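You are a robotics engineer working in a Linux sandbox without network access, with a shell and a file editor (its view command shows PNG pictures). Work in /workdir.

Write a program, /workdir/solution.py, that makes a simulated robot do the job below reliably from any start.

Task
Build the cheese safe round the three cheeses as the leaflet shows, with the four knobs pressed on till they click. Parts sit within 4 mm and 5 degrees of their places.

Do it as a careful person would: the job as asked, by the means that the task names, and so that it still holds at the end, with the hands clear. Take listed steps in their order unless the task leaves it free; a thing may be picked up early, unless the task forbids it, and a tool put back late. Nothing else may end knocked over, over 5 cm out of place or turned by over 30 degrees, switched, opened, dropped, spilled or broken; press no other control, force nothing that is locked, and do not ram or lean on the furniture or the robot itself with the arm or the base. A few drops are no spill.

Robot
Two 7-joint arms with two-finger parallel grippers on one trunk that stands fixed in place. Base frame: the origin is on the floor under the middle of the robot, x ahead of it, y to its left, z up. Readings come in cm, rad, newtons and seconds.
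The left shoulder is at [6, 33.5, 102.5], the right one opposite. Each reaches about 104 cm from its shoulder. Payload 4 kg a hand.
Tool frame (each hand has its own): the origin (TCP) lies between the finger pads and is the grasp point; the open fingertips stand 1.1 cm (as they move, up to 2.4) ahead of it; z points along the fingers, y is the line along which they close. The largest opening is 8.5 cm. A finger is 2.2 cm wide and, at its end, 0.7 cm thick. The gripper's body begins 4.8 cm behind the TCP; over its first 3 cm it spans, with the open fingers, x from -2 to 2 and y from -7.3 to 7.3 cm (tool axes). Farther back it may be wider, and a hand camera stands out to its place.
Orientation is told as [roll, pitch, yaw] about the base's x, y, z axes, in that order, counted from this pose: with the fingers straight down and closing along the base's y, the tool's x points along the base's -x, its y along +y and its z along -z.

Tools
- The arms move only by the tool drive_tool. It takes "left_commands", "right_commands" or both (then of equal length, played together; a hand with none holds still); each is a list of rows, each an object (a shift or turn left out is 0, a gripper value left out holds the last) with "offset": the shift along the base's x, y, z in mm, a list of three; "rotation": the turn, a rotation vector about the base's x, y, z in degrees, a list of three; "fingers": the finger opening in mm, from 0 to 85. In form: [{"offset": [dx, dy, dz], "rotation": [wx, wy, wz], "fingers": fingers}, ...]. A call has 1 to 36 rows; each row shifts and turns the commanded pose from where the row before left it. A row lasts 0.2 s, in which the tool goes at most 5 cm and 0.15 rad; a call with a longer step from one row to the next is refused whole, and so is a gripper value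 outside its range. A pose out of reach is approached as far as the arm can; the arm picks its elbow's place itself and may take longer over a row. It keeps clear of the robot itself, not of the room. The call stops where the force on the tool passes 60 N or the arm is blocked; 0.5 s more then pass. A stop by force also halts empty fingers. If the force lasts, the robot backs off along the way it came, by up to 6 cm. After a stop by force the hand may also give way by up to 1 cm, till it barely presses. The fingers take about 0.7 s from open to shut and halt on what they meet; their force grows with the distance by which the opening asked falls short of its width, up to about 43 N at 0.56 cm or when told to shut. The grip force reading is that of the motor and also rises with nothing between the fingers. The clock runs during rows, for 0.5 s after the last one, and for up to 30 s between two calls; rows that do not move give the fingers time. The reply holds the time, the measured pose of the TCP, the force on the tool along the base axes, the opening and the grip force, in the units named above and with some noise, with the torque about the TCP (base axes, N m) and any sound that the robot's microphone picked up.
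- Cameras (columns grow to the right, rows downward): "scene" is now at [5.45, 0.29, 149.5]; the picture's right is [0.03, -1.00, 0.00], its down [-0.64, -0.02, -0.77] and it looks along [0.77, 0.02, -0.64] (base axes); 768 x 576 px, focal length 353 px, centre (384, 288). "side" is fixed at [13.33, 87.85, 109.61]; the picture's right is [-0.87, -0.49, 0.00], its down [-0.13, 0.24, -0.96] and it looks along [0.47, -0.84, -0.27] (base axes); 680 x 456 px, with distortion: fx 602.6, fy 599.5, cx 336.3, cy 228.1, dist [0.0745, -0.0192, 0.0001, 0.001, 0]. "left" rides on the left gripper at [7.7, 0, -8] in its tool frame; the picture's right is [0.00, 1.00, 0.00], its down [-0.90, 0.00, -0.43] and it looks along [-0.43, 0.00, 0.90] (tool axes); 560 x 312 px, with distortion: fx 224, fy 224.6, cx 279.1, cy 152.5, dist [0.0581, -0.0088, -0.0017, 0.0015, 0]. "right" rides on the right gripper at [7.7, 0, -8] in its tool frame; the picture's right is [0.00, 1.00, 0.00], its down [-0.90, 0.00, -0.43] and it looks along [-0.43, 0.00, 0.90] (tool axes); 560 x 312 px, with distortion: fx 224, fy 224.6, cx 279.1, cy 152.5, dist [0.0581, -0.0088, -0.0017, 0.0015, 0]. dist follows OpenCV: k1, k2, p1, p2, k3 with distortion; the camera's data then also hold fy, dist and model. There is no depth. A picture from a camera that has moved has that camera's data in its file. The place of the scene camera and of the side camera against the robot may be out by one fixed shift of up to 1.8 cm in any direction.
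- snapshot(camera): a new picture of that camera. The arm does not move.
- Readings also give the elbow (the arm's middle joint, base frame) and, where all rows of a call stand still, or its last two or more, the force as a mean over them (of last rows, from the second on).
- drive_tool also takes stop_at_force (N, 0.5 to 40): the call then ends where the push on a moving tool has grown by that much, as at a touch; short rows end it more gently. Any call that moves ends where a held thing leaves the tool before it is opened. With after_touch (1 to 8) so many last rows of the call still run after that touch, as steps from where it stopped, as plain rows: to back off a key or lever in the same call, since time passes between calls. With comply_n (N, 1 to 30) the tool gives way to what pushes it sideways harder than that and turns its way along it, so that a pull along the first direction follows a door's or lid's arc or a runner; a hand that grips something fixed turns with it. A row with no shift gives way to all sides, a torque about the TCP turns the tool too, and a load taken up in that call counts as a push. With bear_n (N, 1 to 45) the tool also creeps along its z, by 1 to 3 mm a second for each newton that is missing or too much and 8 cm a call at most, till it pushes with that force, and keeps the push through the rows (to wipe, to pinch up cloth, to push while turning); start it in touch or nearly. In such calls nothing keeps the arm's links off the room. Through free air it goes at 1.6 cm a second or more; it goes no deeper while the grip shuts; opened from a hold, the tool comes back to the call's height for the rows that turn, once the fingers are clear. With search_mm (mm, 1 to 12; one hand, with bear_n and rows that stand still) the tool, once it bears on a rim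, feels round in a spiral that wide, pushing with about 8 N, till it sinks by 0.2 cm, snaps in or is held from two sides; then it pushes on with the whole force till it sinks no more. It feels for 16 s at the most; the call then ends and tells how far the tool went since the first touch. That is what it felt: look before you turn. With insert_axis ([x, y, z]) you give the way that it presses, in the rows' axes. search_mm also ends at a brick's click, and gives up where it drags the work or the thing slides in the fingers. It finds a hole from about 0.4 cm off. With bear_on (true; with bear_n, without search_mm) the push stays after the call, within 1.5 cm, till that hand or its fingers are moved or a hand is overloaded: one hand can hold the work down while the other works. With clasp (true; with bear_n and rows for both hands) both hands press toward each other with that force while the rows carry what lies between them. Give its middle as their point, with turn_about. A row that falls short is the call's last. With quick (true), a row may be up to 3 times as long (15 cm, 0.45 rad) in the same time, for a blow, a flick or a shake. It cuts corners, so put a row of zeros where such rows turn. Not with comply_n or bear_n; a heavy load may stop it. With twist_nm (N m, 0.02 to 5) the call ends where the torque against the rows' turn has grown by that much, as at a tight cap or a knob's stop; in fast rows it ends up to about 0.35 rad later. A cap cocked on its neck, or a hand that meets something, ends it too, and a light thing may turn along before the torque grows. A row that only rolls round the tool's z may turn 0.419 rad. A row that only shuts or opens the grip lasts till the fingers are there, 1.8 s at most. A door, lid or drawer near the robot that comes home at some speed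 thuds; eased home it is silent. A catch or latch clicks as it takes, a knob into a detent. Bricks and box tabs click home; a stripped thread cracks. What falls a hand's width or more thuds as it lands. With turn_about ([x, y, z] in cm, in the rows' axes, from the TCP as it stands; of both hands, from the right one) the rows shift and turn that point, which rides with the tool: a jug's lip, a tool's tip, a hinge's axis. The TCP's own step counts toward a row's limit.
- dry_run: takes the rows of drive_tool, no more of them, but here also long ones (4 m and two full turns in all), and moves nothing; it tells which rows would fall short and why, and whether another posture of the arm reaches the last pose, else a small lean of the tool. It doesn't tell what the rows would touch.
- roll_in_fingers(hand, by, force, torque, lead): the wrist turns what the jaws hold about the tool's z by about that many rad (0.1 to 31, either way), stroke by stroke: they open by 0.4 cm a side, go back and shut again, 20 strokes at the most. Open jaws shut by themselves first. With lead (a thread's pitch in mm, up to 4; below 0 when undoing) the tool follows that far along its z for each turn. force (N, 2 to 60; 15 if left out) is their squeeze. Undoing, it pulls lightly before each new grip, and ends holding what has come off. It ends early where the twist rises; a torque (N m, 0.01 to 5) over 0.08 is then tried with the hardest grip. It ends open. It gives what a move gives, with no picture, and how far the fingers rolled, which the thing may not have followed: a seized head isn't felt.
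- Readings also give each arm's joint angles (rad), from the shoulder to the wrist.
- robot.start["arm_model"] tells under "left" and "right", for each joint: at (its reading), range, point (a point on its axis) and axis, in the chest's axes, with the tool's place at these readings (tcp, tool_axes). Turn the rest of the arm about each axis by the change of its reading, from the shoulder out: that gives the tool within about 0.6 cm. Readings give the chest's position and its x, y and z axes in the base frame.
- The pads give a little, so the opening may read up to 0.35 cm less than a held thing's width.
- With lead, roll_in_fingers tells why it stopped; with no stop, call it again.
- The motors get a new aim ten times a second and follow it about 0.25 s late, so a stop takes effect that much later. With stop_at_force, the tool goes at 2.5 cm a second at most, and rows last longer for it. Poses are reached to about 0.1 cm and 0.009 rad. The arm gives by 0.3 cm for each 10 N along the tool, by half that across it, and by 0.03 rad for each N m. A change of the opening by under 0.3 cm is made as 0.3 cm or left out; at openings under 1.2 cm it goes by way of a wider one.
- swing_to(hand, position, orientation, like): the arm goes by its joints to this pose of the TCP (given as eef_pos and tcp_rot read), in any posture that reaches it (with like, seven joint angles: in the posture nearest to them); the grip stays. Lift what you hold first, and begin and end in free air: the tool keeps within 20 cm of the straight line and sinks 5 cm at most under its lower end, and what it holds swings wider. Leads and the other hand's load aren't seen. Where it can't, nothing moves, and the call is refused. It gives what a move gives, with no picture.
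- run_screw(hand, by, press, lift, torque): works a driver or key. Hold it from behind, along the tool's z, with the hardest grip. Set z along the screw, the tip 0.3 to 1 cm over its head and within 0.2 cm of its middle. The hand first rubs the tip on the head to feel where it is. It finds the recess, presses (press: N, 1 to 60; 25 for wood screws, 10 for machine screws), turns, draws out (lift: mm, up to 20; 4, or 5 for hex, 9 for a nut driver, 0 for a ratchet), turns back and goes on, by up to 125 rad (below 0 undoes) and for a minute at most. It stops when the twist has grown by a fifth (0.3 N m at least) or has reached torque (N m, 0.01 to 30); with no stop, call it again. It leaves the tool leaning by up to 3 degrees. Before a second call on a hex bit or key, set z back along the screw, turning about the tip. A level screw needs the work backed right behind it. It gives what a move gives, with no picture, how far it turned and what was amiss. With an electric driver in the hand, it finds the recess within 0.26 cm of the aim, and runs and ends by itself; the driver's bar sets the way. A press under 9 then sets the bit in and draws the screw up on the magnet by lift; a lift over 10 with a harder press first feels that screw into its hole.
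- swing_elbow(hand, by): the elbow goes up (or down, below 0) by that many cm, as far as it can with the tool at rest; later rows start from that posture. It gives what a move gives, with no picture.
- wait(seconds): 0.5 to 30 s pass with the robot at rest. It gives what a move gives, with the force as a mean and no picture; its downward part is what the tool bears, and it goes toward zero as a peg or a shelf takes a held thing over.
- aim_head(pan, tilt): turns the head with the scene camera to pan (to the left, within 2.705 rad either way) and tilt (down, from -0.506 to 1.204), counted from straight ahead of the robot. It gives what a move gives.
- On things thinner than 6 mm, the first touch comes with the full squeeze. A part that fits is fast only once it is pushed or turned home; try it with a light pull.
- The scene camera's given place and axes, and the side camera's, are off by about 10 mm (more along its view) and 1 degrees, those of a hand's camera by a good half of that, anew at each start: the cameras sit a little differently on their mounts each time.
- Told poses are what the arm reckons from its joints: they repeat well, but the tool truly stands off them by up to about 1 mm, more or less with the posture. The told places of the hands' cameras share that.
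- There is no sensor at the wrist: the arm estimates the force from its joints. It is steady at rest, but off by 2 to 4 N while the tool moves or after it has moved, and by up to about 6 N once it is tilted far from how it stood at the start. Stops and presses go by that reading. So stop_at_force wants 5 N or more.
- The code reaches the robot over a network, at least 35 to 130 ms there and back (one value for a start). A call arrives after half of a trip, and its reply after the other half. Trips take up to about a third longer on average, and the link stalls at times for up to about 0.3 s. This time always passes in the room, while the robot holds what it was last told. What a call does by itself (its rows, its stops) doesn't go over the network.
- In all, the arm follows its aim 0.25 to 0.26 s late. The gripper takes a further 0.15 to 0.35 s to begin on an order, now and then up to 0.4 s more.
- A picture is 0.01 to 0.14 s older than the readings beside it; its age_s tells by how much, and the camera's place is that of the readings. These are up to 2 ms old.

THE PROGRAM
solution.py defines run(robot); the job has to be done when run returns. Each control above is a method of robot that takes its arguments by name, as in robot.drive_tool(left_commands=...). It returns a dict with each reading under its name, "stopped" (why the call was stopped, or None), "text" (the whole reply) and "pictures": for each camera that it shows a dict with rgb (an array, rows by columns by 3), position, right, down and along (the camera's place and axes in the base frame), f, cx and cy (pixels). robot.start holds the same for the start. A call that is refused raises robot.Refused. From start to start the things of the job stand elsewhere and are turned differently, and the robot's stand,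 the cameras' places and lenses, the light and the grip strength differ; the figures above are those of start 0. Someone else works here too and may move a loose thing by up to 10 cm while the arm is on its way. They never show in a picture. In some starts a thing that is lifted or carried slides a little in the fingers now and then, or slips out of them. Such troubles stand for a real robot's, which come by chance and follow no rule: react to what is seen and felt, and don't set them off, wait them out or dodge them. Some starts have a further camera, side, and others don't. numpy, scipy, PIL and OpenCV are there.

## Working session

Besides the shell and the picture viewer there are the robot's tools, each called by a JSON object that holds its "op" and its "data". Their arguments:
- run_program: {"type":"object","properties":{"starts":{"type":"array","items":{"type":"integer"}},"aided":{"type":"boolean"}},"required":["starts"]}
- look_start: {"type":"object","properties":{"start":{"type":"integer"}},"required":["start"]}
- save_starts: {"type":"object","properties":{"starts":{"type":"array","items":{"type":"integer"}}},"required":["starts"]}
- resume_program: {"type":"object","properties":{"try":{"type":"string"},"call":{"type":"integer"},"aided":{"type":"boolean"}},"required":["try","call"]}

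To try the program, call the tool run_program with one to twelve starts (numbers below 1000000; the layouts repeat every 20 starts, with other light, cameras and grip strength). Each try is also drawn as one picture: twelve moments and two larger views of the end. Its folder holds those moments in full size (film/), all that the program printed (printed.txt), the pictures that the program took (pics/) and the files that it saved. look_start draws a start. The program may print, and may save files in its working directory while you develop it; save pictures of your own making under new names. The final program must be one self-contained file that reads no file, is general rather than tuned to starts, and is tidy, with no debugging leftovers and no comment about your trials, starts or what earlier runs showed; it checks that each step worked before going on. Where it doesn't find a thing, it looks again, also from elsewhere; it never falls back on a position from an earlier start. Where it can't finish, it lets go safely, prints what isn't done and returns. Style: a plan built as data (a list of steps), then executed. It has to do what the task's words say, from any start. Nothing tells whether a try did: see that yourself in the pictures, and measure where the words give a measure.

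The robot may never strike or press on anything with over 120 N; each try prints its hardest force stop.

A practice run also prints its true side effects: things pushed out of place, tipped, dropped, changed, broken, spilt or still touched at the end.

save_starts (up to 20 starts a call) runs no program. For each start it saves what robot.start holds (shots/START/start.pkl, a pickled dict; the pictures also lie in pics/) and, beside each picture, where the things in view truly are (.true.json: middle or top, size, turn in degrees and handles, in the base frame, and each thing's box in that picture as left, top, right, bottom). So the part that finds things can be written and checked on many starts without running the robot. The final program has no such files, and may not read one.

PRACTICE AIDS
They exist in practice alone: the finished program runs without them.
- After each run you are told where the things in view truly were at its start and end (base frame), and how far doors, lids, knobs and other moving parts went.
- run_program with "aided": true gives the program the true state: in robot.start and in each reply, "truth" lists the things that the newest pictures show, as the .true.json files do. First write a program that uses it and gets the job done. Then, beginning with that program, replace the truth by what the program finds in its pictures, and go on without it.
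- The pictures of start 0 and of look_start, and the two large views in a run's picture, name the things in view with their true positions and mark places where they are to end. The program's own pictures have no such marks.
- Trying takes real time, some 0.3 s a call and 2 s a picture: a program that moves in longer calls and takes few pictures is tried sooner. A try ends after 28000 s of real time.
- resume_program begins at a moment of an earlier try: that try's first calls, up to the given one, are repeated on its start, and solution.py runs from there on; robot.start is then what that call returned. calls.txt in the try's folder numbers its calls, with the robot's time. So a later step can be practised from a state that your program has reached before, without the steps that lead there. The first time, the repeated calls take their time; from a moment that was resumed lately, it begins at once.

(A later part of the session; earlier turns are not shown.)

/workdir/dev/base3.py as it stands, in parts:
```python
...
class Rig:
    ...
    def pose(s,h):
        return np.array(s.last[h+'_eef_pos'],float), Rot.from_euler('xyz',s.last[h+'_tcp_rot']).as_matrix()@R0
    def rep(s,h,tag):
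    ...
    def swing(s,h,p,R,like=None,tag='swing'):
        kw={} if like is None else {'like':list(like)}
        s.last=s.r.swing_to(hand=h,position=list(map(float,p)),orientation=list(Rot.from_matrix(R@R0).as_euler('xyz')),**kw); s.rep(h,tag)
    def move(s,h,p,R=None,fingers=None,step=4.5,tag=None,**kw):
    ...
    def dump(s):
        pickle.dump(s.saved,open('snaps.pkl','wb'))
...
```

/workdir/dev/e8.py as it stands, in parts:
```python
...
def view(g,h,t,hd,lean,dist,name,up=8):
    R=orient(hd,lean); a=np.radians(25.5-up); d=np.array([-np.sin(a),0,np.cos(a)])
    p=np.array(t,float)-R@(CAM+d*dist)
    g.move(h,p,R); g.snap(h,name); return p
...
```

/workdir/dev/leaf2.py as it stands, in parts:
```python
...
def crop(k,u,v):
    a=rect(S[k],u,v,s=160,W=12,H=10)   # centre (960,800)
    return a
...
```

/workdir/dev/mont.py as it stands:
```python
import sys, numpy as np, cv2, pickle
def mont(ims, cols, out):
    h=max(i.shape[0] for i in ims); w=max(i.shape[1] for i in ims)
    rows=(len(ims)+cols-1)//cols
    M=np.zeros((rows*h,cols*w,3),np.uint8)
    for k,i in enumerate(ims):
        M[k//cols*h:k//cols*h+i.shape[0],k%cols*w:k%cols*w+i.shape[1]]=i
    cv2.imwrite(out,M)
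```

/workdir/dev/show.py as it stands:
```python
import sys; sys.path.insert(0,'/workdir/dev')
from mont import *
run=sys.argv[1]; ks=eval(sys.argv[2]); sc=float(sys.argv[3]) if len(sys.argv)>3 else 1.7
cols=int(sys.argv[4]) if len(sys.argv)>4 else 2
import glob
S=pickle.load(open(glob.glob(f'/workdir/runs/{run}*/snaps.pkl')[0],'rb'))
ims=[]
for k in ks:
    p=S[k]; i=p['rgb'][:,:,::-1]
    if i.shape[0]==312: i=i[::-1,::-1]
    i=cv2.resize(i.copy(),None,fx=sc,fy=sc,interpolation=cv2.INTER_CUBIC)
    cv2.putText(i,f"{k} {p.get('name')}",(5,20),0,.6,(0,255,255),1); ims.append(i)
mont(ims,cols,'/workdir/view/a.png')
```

View /workdir/view/a.png

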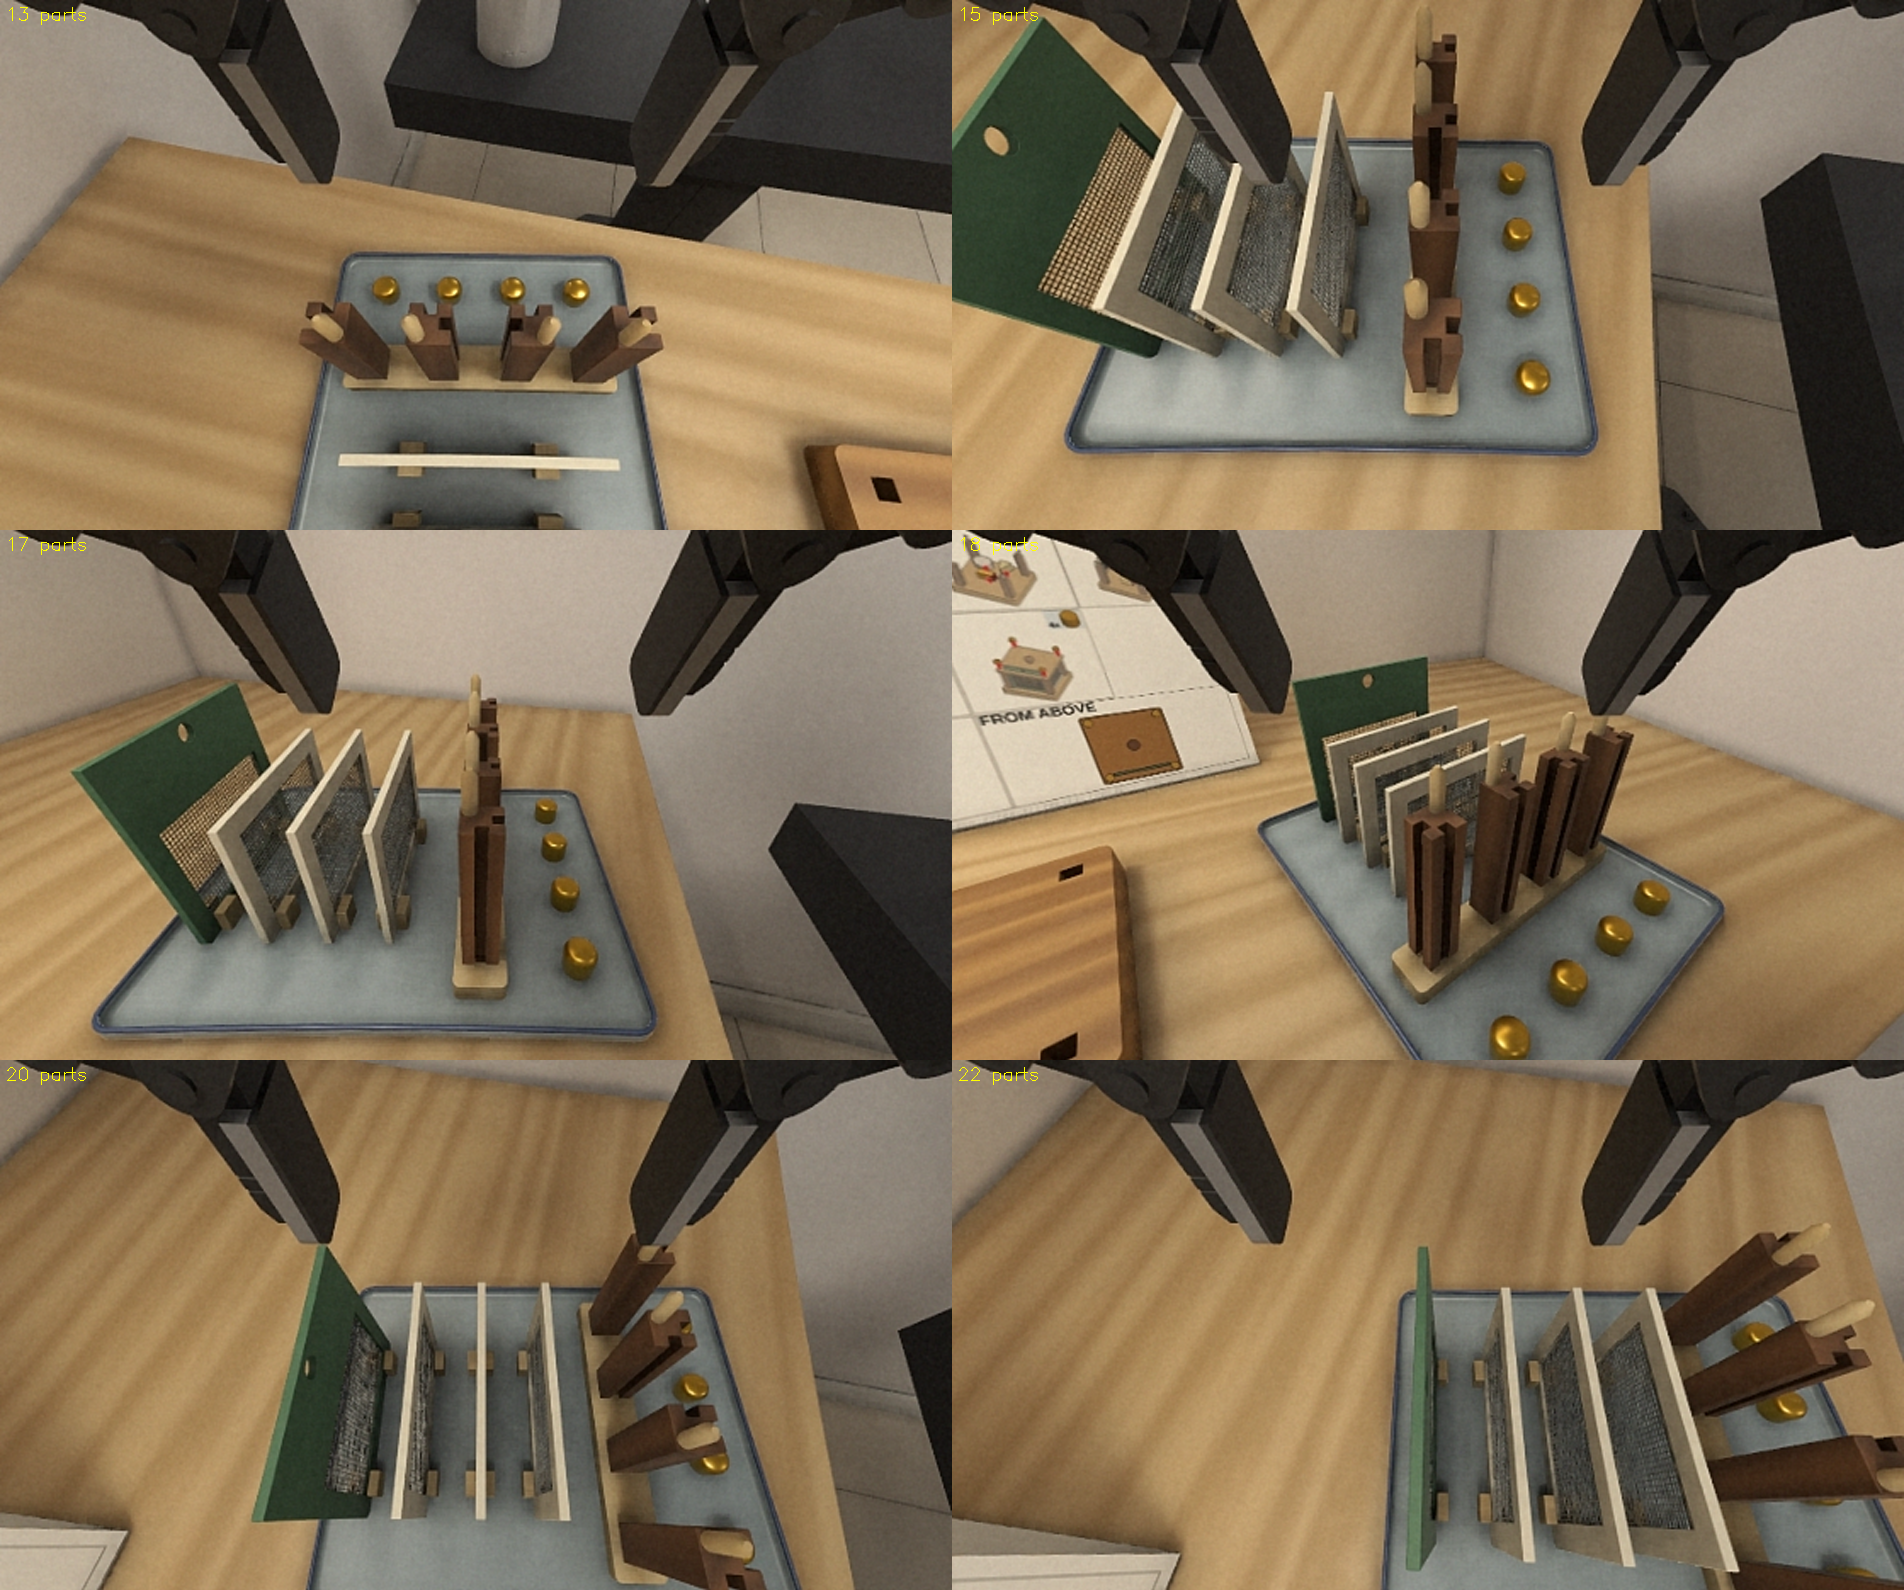

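```bash
cd /workdir; python3 - <<'EOF'
import pickle
S=pickle.load(open('runs/012_start31/snaps.pkl','rb'))
for i,p in enumerate(S):
    if 12<i<29: print(i,p['name'],p['last'][p['cam']+'_eef_pos'],[(t['centre'],t['tilt']) for t in p['truth'] if 'post' in t['name']][:2])
print([(i,p['name']) for i,p in enumerate(S)][25:])
EOF
python3 dev/show.py 012 '[26,39,43,45,50,53]' 1.7 2
```

```text
13 parts [43.75, -28.94, 97.1] [([43.8, -21.0, 81.4], 0), ([44.9, -26.1, 81.4], 0)]
14 parts [39.38, -29.88, 95.34] [([43.8, -21.0, 81.4], 0), ([44.9, -26.1, 81.4], 0)]
15 parts [44.46, -24.23, 92.35] [([43.8, -21.0, 81.4], 0), ([44.9, -26.1, 81.4], 0)]
16 parts [42.3, -23.49, 93.21] [([43.8, -21.0, 81.4], 0), ([44.9, -26.1, 81.4], 0)]
17 parts [42.94, -16.97, 94.4] [([43.8, -21.0, 81.4], 0), ([44.9, -26.1, 81.4], 0)]
18 parts [40.2, -19.0, 94.39] [([43.8, -21.0, 81.4], 0), ([44.9, -26.1, 81.4], 0)]
19 parts [46.48, -33.24, 92.38] [([43.8, -21.0, 81.4], 0), ([44.9, -26.1, 81.4], 0)]
20 parts [55.49, -27.72, 97.02] [([43.8, -21.0, 81.4], 0), ([44.9, -26.1, 81.4], 0)]
21 parts [51.92, -27.21, 96.66] [([43.8, -21.0, 81.4], 0), ([44.9, -26.1, 81.4], 0)]
22 parts [63.63, -27.45, 95.18] [([43.8, -21.0, 81.4], 0), ([44.9, -26.1, 81.4], 0)]
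23 parts [66.4, -23.25, 97.7] [([43.8, -21.0, 81.4], 0), ([44.9, -26.1, 81.4], 0)]
24 parts [55.09, -25.34, 96.98] [([43.8, -21.0, 81.4], 0), ([44.9, -26.1, 81.4], 0)]
25 knob [38.39, -25.71, 81.36] [([43.8, -21.0, 81.4], 0), ([45.1, -27.0, 81.4], 8)]
26 knob [37.73, -22.05, 83.13] [([43.2, -17.4, 81.4], 15), ([44.5, -24.9, 81.4], 8)]
27 calib [52.72, 5.28, 91.54] [([43.3, -18.1, 81.4], 8), ([44.5, -24.9, 81.4], 8)]
28 calib [53.77, 6.18, 89.63] [([43.3, -18.1, 81.4], 8), ([44.5, -24.9, 81.4], 8)]
[(25, 'knob'), (26, 'knob'), (27, 'calib'), (28, 'calib'), (29, 'calib'), (30, 'calib'), (31, 'calib'), (32, 'calib'), (33, 'calib'), (34, 'fingers'), (35, 'fingers'), (36, 'fingers'), (37, 'fingers'), (38, 'fingers'), (39, 'roof'), (40, 'roof'), (41, 'roof'), (42, 'roof'), (43, 'roof'), (44, 'roof'), (45, 'camembert'), (46, 'camembert'), (47, 'camembert'), (48, 'camembert'), (49, 'wedge'), (50, 'wedge'), (51, 'wedge'), (52, 'wedge'), (53, 'gouda'), (54, 'gouda'), (55, 'gouda'), (56, 'gouda')]
```

View /workdir/view/a.png

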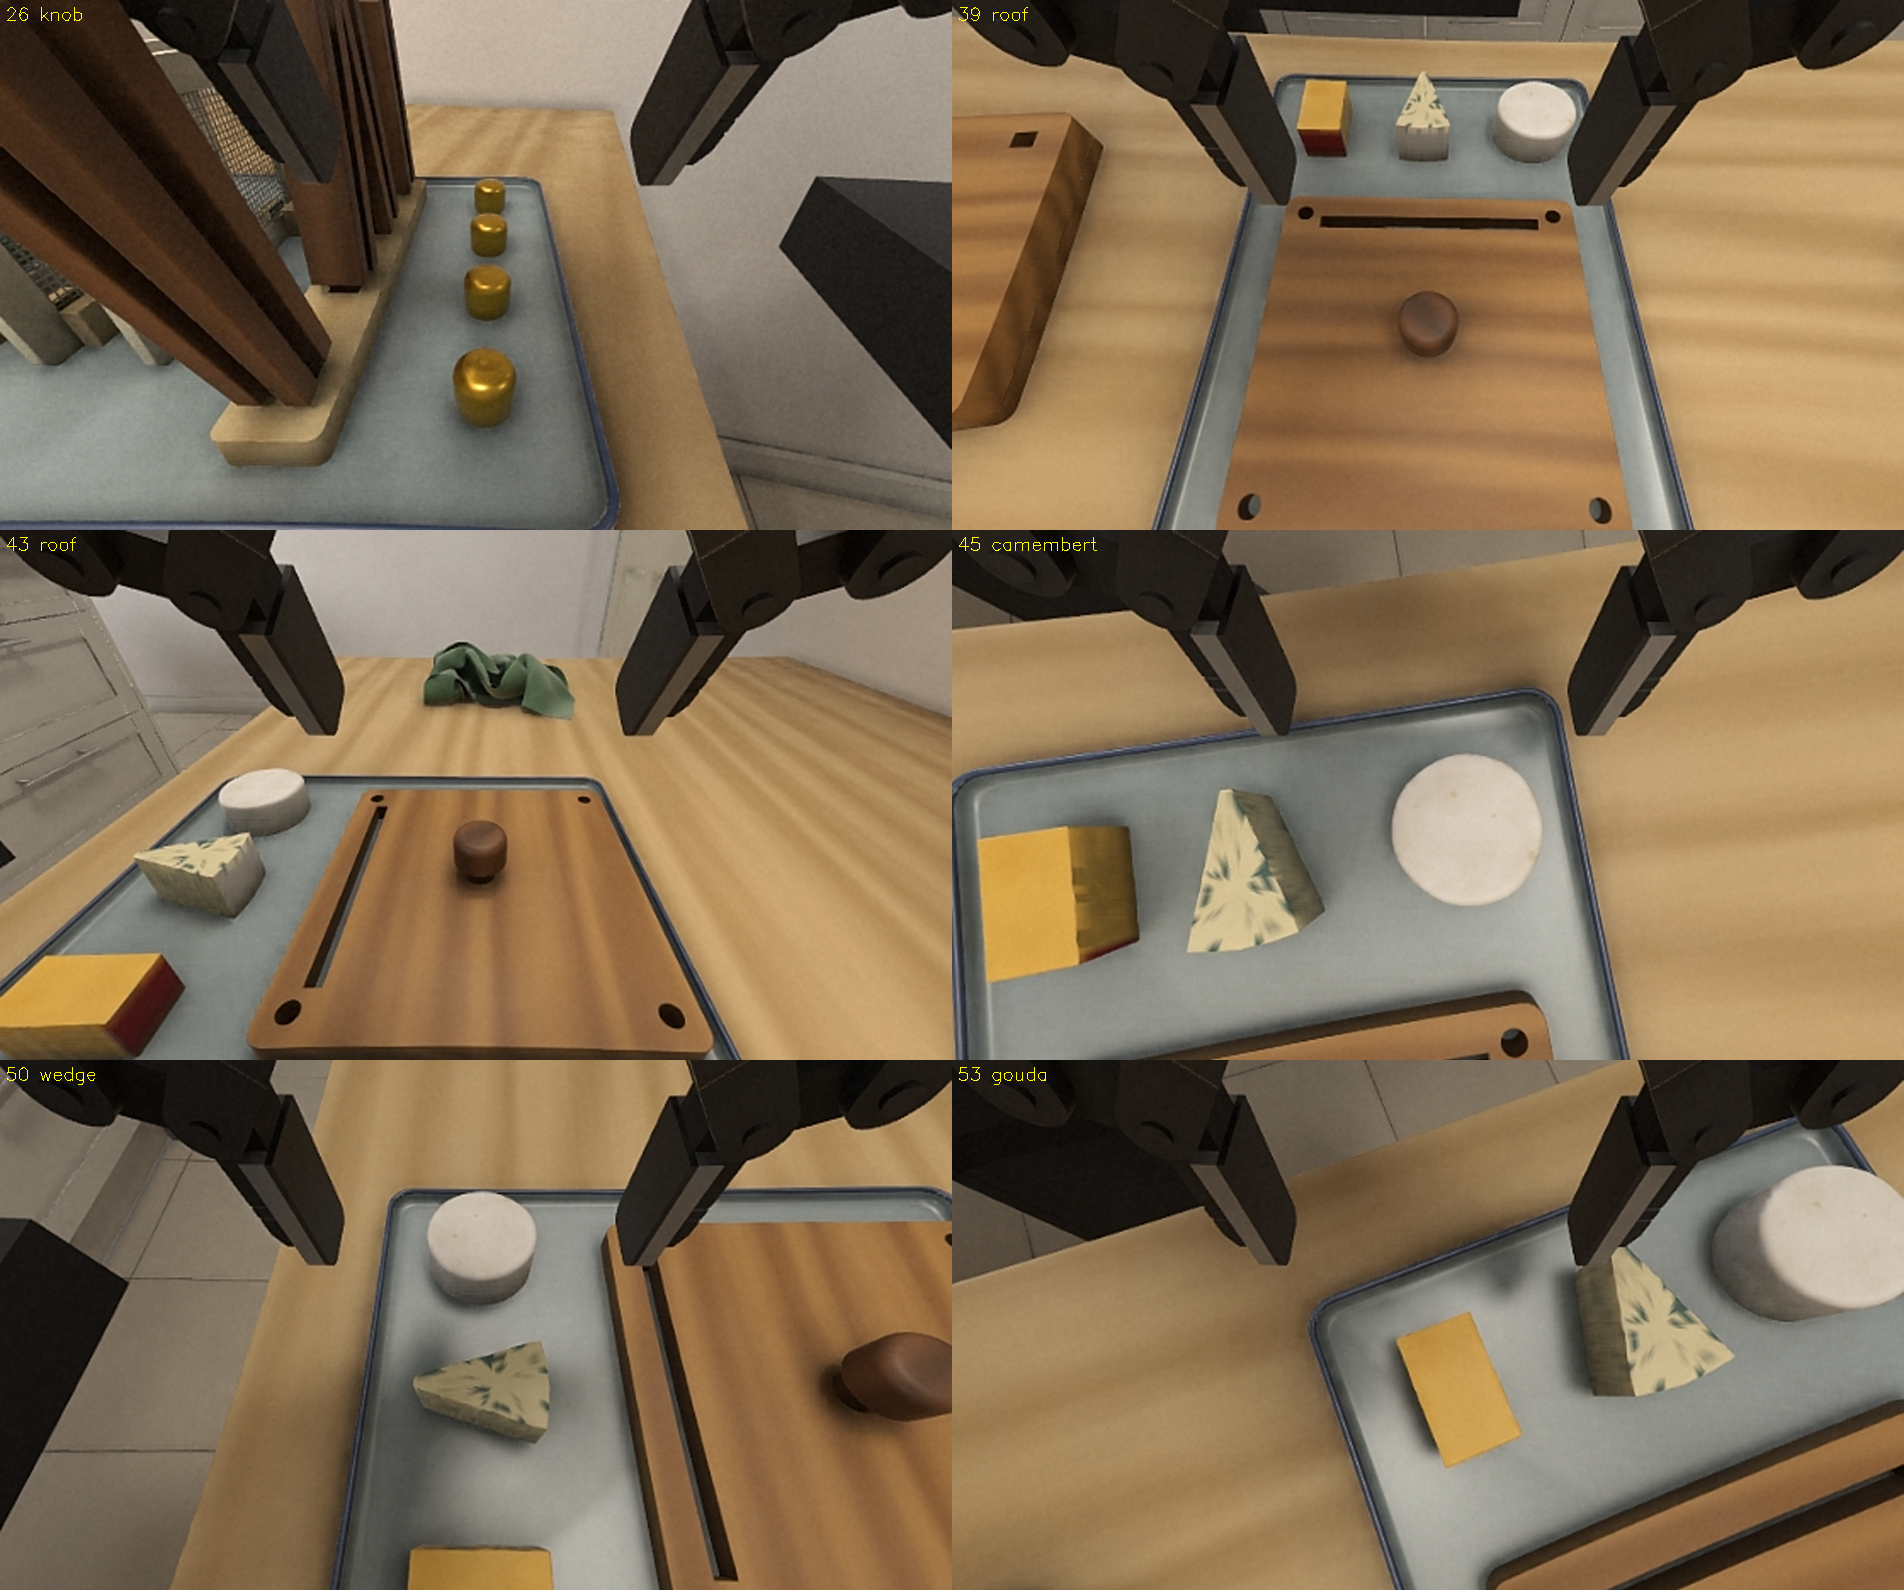

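```bash
cd /workdir
mkdir -p dev/src; cat > dev/src/a_geometry.py <<'EOF'
"""Builds the cheese safe round the three cheeses, as its leaflet shows.

Lengths are in cm and angles in degrees. A pose is a 4 x 4 matrix in the base frame.
"""
import itertools
from dataclasses import dataclass, field

import cv2
import numpy as np
from scipy.spatial import ConvexHull
from scipy.spatial.transform import Rotation


# ---------------------------------------------------------------- poses

def shift(x=0.0, y=0.0, z=0.0):
    pose = np.eye(4)
    pose[:3, 3] = x, y, z
    return pose


def turn(x=0.0, y=0.0, z=0.0):
    """The pose that turns by this rotation vector."""
    pose = np.eye(4)
    pose[:3, :3] = cv2.Rodrigues(np.radians([x, y, z]))[0]
    return pose


def nudge(six):
    return shift(*six[:3]) @ turn(*six[3:])


def inverse(pose):
    return np.linalg.inv(pose)


def apply(pose, points):
    return np.asarray(points, float) @ pose[:3, :3].T + pose[:3, 3]


def rotation_vector(pose):
    return Rotation.from_matrix(pose[:3, :3]).as_rotvec(degrees=True)


def yaw_of(pose):
    """The direction of a pose's x, read from its y so that a lean about y leaves it alone."""
    return np.degrees(np.arctan2(-pose[0, 1], pose[1, 1]))


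def tilt_of(pose):
    return np.degrees(np.arccos(np.clip(abs(pose[2, 2]), 0, 1)))


def level(pose):
    return shift(*pose[:3, 3]) @ turn(z=yaw_of(pose))


def wrap(angle, period=360):
    return (angle + period / 2) % period - period / 2


def apart(a, b):
    """The level distance between two poses."""
    return np.linalg.norm(a[:2, 3] - b[:2, 3])


def unit(vectors):
    return vectors / (np.linalg.norm(vectors, axis=-1, keepdims=True) + 1e-9)


def solve(residuals, spread, rounds=4):
    """Robust least squares from zero, each unknown held to its prior spread.

    The residuals are in units of their own error. Returns the unknowns and their spread.
    """
    spread = np.asarray(spread, float)
    free = np.flatnonzero(spread)
    x, now = np.zeros(len(spread)), residuals(np.zeros(len(spread)))
    slopes = np.stack([(residuals(np.eye(len(x))[k] * 0.01) - now) / 0.01 for k in free], 1)
    prior = np.diag(spread[free] ** -2.0)
    for _ in range(rounds):
        weighted = slopes.T / (1 + now ** 2)
        normal = weighted @ slopes + prior
        x[free] -= np.linalg.solve(normal, weighted @ now + prior @ x[free])
        now = residuals(x)
    left = np.zeros(len(x))
    left[free] = np.sqrt(np.diag(np.linalg.inv(normal)))
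    return x, left

EOF
cat > dev/src/b_shapes.py <<'EOF'

# ---------------------------------------------------------------- what the parts look like

def oblong(x, y, centre=(0, 0)):
    return np.array([(x, y), (-x, y), (-x, -y), (x, -y)]) / 2 + centre


def circle(radius, centre=(0, 0), count=24):
    angles = np.linspace(0, 2 * np.pi, count, endpoint=False)
    return radius * np.c_[np.cos(angles), np.sin(angles)] + centre


def rounded(side, radius):
    arcs = circle(radius, count=16)
    return np.array([corner + arcs[(4 * k + n) % 16]
                     for k, corner in enumerate(oblong(side - 2 * radius, side - 2 * radius))
                     for n in range(5)])


def at_height(outline, z):
    return np.c_[outline, np.full(len(outline), z)]


def along(path, step):
    """Evenly spaced points on a path, off its corners, and the path's direction at each."""
    legs = np.diff(path, axis=0)
    ends = np.r_[0, np.cumsum(np.linalg.norm(legs, axis=1))]
    count = max(1, round(ends[-1] / step))
    places = (np.arange(count) + 0.5) * ends[-1] / count
    leg = np.searchsorted(ends, places) - 1
    return path[leg] + unit(legs[leg]) * (places - ends[leg])[:, None], unit(legs[leg])


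class Shape:
    """Convex bodies that hide what lies behind them, with the edges and colours that they show."""

    def __init__(self, step=0.5):
        self.step = step
        self.faces, self.clouds, self.lines, self.patches = [], [], [], []

    def body(self, corners):
        self.faces.append(np.unique(ConvexHull(corners).equations.round(5), axis=0))
        return self

    def block(self, outline, bottom, top):
        return self.body(np.r_[at_height(outline, bottom), at_height(outline, top)])

    def line(self, a, b, step=None):
        self.lines.append(along(np.array([a, b], float), step or self.step))
        return self

    def polygon(self, corners, step=None):
        for a, b in zip(corners, np.roll(corners, -1, 0)):
            self.line(a, b, step)
        return self

    def curve(self, path, step=None):
        self.lines.append(along(np.r_[path, path[:1]], step or self.step))
        return self

    def uprights(self, outline, bottom, top, step=None):
        for x, y in outline:
            self.line((x, y, bottom), (x, y, top), step)
        return self

    def prism(self, outline, bottom, top):
        self.block(outline, bottom, top).uprights(outline, bottom, top)
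        return self.polygon(at_height(outline, top)).polygon(at_height(outline, bottom))

    def turned(self, profile, centre=(0, 0), step=None):
        """A round body from its (radius, height) rings; its edge is its outline as seen."""
        rings = lambda count: np.concatenate([at_height(circle(r, centre, count), z) for r, z in profile])
        self.clouds.append((rings(36), step or self.step))
        return self.body(rings(12))

    def patch(self, colour, points):
        self.patches.append((colour, np.asarray(points, float)))
        return self

    def edges(self, eye):
        """Points on the edges, and their directions, for an eye in the shape's own frame."""
        lines = list(self.lines)
        for cloud, step in self.clouds:
            ahead = unit(cloud.mean(0) - eye)
            sideways = np.linalg.svd(ahead[None])[2][1:]
            flat = (cloud - eye) @ sideways.T / ((cloud - eye) @ ahead)[:, None]
            ring = cv2.convexHull(flat.astype(np.float32), returnPoints=False)[:, 0]
            lines.append(along(cloud[np.r_[ring, ring[0]]], step))
        return tuple(np.concatenate(column) for column in zip(*lines))

    def hides(self, eye, points, margin):
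        """Which points the bodies, grown by the margin, hide from the eye."""
        hidden = np.zeros(len(points), bool)
        for faces in self.faces:
            height = faces[:, :3] @ eye + faces[:, 3] - margin
            rate = (points - eye) @ faces[:, :3].T
            crossing = -height / np.where(abs(rate) < 1e-9, 1e-9, rate)
            enters = np.where(rate < 0, crossing, 0).max(1)
            leaves = np.where(rate >= 0, crossing, 1).min(1)
            hidden |= enters < np.minimum(leaves, 1)
        return hidden

EOF
cat > dev/src/d_vision.py <<'EOF'

# ---------------------------------------------------------------- seeing

EDGE_ERROR = 0.5    # pixels
FAINT_EDGE = 0.02   # change per pixel, as a share of the brightness


class View:
    """One picture and its camera. `blockers` are the (shape, pose) pairs that may hide things."""

    def __init__(self, picture, mount=np.eye(4), blockers=()):
        self.image = picture["rgb"].astype(np.float32)
        self.size = np.array(self.image.shape[1::-1])
        self.told = shift(*picture["position"])
        self.told[:3, :3] = np.array([picture["right"], picture["down"], picture["along"]]).T
        self.camera = self.told @ mount
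        self.focal = np.array([picture["f"], picture.get("fy", picture["f"])])
        self.centre = np.array([picture["cx"], picture["cy"]])
        self.distortion = picture.get("dist", np.zeros(5))
        self.blockers = list(blockers)

    @property
    def eye(self):
        return self.camera[:3, 3]

    def project(self, points, camera=None):
        camera = self.camera if camera is None else camera
        local = (points - camera[:3, 3]) @ camera[:3, :3]
        depth = np.maximum(local[..., 2], 1e-3)
        x, y = local[..., 0] / depth, local[..., 1] / depth
        k1, k2, p1, p2, _ = self.distortion
        r2 = np.minimum(x * x + y * y, 3.0)
        swell = 1 + r2 * (k1 + k2 * r2)
        return np.stack([x * swell + 2 * p1 * x * y + p2 * (r2 + 2 * x * x),
                         y * swell + 2 * p2 * x * y + p1 * (r2 + 2 * y * y)], -1) * self.focal + self.centre

    def unhidden(self, shape, pose, points):
        """Which of a shape's own points neither it nor anything else hides."""
        clear = ~shape.hides(apply(inverse(pose), self.eye), points, -0.02)
        for other, place in self.blockers:
            local = inverse(place)
            clear &= ~other.hides(apply(local, self.eye), apply(local @ pose, points), 0.12)
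        return clear

    def edges(self, shape, pose):
        """The visible edge points of a shape, their pixels and the normals there."""
        points, directions = shape.edges(apply(inverse(pose), self.eye))
        pixels = self.project(apply(pose, points))
        run = self.project(apply(pose, points + 0.05 * directions)) - pixels
        keep = self.unhidden(shape, pose, points) & ((pixels > 3) & (pixels < self.size - 4)).all(1)
        return points[keep], pixels[keep], unit(run[keep]) @ np.array([[0, 1.0], [-1, 0]])

    def sample(self, pixels):
        return cv2.remap(self.image, pixels.astype(np.float32), None, cv2.INTER_LINEAR,
                         borderMode=cv2.BORDER_REPLICATE)


class Marks:
    """Where the edges of a shape were found in a view, within `reach` pixels of a pose."""

    def __init__(self, view, shape, pose, reach):
        self.view = view
        self.points, pixels, self.normals = view.edges(shape, pose)
        self.tried = len(pixels)
        offsets, found = self.trace(pixels, reach) if self.tried else (np.zeros(0), np.zeros(0, bool))
        self.places = ((pixels * self.normals).sum(1) + offsets)[found]
        self.points, self.normals = self.points[found], self.normals[found]

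    def trace(self, pixels, reach):
        steps = np.arange(-reach - 1.5, reach + 1.6, 0.5)
        across = pixels[:, None] + steps[:, None] * self.normals[:, None]
        sideways = self.normals[:, None, ::-1] * (1, -1)
        colours = sum(self.view.sample(across + k * sideways) for k in (-1, 0, 1)) / 3
        slope = np.linalg.norm(colours[:, 4:] - colours[:, :-4], axis=2) / 2
        before, here, after = slope[:, :-2], slope[:, 1:-1], slope[:, 2:]
        steps = steps[3:-3]
        peaks = np.where((here >= before) & (here > after), here, 0)
        best = (peaks * np.exp(-(steps / reach) ** 2)).argmax(1)
        before, here, after, peak = (a[np.arange(len(best)), best] for a in (before, here, after, peaks))
        between = 0.25 * (before - after) / np.minimum(before - 2 * here + after, -1e-6)
        brightness = np.linalg.norm(colours, axis=2).mean(1) + 60
        return steps[best] + np.clip(between, -0.5, 0.5), peak > FAINT_EDGE * brightness

    def errors(self, pose, camera=None):
        pixels = self.view.project(apply(pose, self.points), camera)
        return ((pixels * self.normals).sum(1) - self.places) / EDGE_ERROR


@dataclass
class Sighting:
    pose: np.ndarray
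    support: float      # the share of the expected edges that were found
    spread: np.ndarray


def fit(views, shape, pose, spread, pivot=None, reaches=(4, 3, 2, 2)):
    """Moves a shape onto the edges in the views, by about `spread` in the pivot's frame."""
    pivot = pose if pivot is None else pivot
    local = inverse(pivot) @ pose
    total = np.zeros(6)
    for reach in reaches:
        marks = [Marks(view, shape, pivot @ nudge(total) @ local, reach) for view in views]
        errors = lambda six: np.concatenate([m.errors(pivot @ nudge(six) @ local) for m in marks])
        if sum(len(m.places) for m in marks) < 8:
            return Sighting(pose, 0.0, np.asarray(spread, float))
        total, left = solve(errors, spread, start=total)
    support = np.exp(-errors(total) ** 2 / 4).sum() / sum(m.tried for m in marks)
    return Sighting(pivot @ nudge(total) @ local, support, left)


def calibrate(views, shape, poses):
    """Finds how a hand's camera truly sits on its mount, from several views of a level shape."""
    marks = [Marks(view, shape, pose, 2) for view, pose in zip(views, poses)]
    guess = shift(*np.mean([pose[:2, 3] for pose in poses], 0), TABLE) @ turn(z=yaw_of(poses[0]))

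    def errors(x):
        return np.concatenate([m.errors(shift(*x[12 + 3 * k:15 + 3 * k]) @ guess @ nudge(x[6:12]),
                                        m.view.told @ nudge(x[:6])) for k, m in enumerate(marks)])

    spread = [0.6] * 3 + [0.7] * 3 + [2, 2, 0.05, 0, 0, 3] + [0.03] * (3 * len(views))
    x = solve(lambda x: errors(x) / 30, np.array(spread) * 30)[0]
    x = solve(errors, spread, start=x, rounds=8)[0]
    return nudge(x[:6]), guess @ nudge(x[6:12]), x, errors(x)

EOF
python3 - <<'EOF'
import re
s=open('dev/src/a_geometry.py').read()
old=s[s.index('def solve('):]
new='''def solve(residuals, spread, start=None, rounds=4):
    """Robust least squares, each unknown held to zero by its prior spread.

    The residuals are in units of their own error. Returns the unknowns and the spread left in them.
    """
    spread = np.asarray(spread, float)
    free = np.flatnonzero(spread)
    x = np.zeros(len(spread)) if start is None else start.copy()
    now = residuals(x)
    slopes = np.stack([(residuals(x + np.eye(len(x))[k] * 0.01) - now) / 0.01 for k in free], 1)
    prior = np.diag(spread[free] ** -2.0)
    for k in range(rounds):
        scale = max(1.0, 1.5 * np.median(abs(now))) if k == 0 else 1.0
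        weighted = slopes.T / (1 + (now / scale) ** 2)
        normal = weighted @ slopes + prior
        x[free] -= np.linalg.solve(normal, weighted @ now + prior @ x[free])
        now = residuals(x)
    left = np.zeros(len(x))
    left[free] = np.sqrt(np.diag(np.linalg.inv(normal)))
    return x, left

'''
open('dev/src/a_geometry.py','w').write(s.replace(old,new))
EOF
cat > dev/src/c_parts.py <<'EOF'

# Every part's frame has its origin under its middle, z up. In the safe x points to the back
# and y to the left, as the robot sees it.

TABLE = 74.0
TRAY = TABLE + 0.4
FLOOR_HEIGHT = 2.6
SOCKETS = oblong(14.4, 14.4)


def floor_shape(socket=1.3, side=19.0, radius=1.0):
    outline = rounded(side, radius)
    shape = Shape(1.5).block(outline, 0, FLOOR_HEIGHT).curve(at_height(outline, FLOOR_HEIGHT))
    for centre in SOCKETS:
        shape.polygon(at_height(oblong(socket, socket, centre), FLOOR_HEIGHT), 0.35)
    return shape

EOF
cat > dev/lib.py <<'EOF'
import glob, pickle, sys, os
for f in sorted(glob.glob('/workdir/dev/src/*.py')): exec(compile(open(f).read(),f,'exec'))
sys.path.insert(0,'/workdir/dev')
from mont import mont
np.set_printoptions(precision=3,suppress=True,linewidth=200)
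def load(run): return pickle.load(open(sorted(glob.glob(f'/workdir/runs/{run}*/snaps.pkl'))[0],'rb'))
def TT(truth,name): return [t for t in truth if name in t['name']]
def toolpose(p):
    h=p['cam']; T=shift(*p['last'][h+'_eef_pos']); T[:3,:3]=Rotation.from_euler('xyz',p['last'][h+'_tcp_rot']).as_matrix()@np.diag([-1.,1,-1]); return T
def tpose(t,dyaw=90): return shift(*t['centre'][:2],t['foot_top_z'][0])@turn(z=t['yaw']+dyaw)
def overlay(v,items,sc=2,crop=None,pad=25,flip=True,label=None):
    im=v.image[:,:,::-1].clip(0,255).astype(np.uint8); px=[v.edges(s,T)[1] for s,T in items]; o=np.zeros(2)
    if crop:
        a=np.concatenate(px) if sum(map(len,px)) else v.size[None]/2; c=(a.min(0)+a.max(0))/2 if crop is True or len(crop)==2 else np.array(crop[2:]); wh=(a.max(0)-a.min(0)+2*pad) if crop is True else np.array(crop[:2])
        wh=np.minimum(wh,v.size).astype(int); o=np.clip(c-wh/2,0,v.size-wh).astype(int); im=im[o[1]:o[1]+wh[1],o[0]:o[0]+wh[0]]
    im=cv2.resize(im,None,fx=sc,fy=sc,interpolation=cv2.INTER_CUBIC)
    for k,a in enumerate(px):
        for q in a: cv2.circle(im,tuple((((q-o+.5)*sc-.5)*16).astype(int).tolist()),20,[(0,255,0),(255,255,0),(255,0,255),(0,0,255)][k%4],-1,cv2.LINE_AA,4)
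    if flip and v.size[1]==312: im=im[::-1,::-1].copy()
    if label is not None: cv2.putText(im,str(label),(5,18),0,.55,(0,255,255),1)
    return im
EOF
cat > dev/t1.py <<'EOF'
exec(open('/workdir/dev/lib.py').read())
S=load('012'); M={}
for h in ('right','left'):
    P=[p for p in S if p['cam']==h and p['name']=='calib']; V=[View(p) for p in P]
    T0=tpose(TT(S[0]['truth'],'floor')[0])
    for sock in (1.2,1.3,1.4):
      F=floor_shape(sock); poses=[]
      for v in V:
        best=max((fit([v],F,T0@shift(x,y),[1,1,1,1,1,2],reaches=(6,4,3,2)) for x in (-.6,0,.6) for y in (-.6,0,.6)),key=lambda s:s.support); poses.append(best.pose)
      m,T,x,e=calibrate(V,F,poses)
      print(h,sock,x[:6],T[:3,3],yaw_of(T),'rms px',np.median(abs(e))*.5*1.48,len(e))
    print(x[12:].reshape(-1,3).T); M[h]=m
    if h=='right': mont([overlay(View(p,m),[(F,T)],1.7) for p in P[:4]],2,'view/a.png')
pickle.dump(M,open('dev/mount31.pkl','wb'))
EOF
time python3 dev/t1.py
```

```text
right 1.2 [ 0.204 -0.108  0.496 -0.005  0.318 -0.487] [53.191  5.187 74.072] 8.148384516694088 rms px 0.37958319742221275 626
right 1.3 [ 0.175 -0.087  0.496  0.045  0.361 -0.414] [53.188  5.192 74.067] 8.073505729153318 rms px 0.275238985348559 736
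right 1.4 [ 0.233 -0.065  0.491  0.092  0.265 -0.451] [53.2    5.185 74.068] 8.08844044936734 rms px 0.7917765552002072 736
[[-0.022 -0.014  0.019 -0.008  0.014  0.035 -0.024]
 [-0.008 -0.008  0.015  0.016  0.009 -0.03   0.006]
 [ 0.008  0.017 -0.008 -0.023  0.007 -0.01   0.033]]
left 1.2 [ 0.135  0.255 -0.206 -0.406 -0.075 -0.005] [53.093  5.232 74.022] 8.060084077958836 rms px 0.39648348504712927 620
left 1.3 [ 0.125  0.27  -0.207 -0.373 -0.053 -0.012] [53.092  5.234 74.017] 8.056211226562079 rms px 0.2923321887458684 726
left 1.4 [ 0.148  0.262 -0.219 -0.378 -0.101 -0.006] [53.104  5.232 74.017] 8.055552882363854 rms px 0.7545295038087237 725
[[ 0.023 -0.005 -0.001  0.01  -0.023  0.003 -0.008]
 [ 0.006 -0.003 -0.    -0.02   0.012 -0.008  0.014]
 [ 0.029 -0.023 -0.001  0.028  0.038 -0.002 -0.062]]
real	0m2.350s
user	0m2.405s
sys	0m0.100s
```

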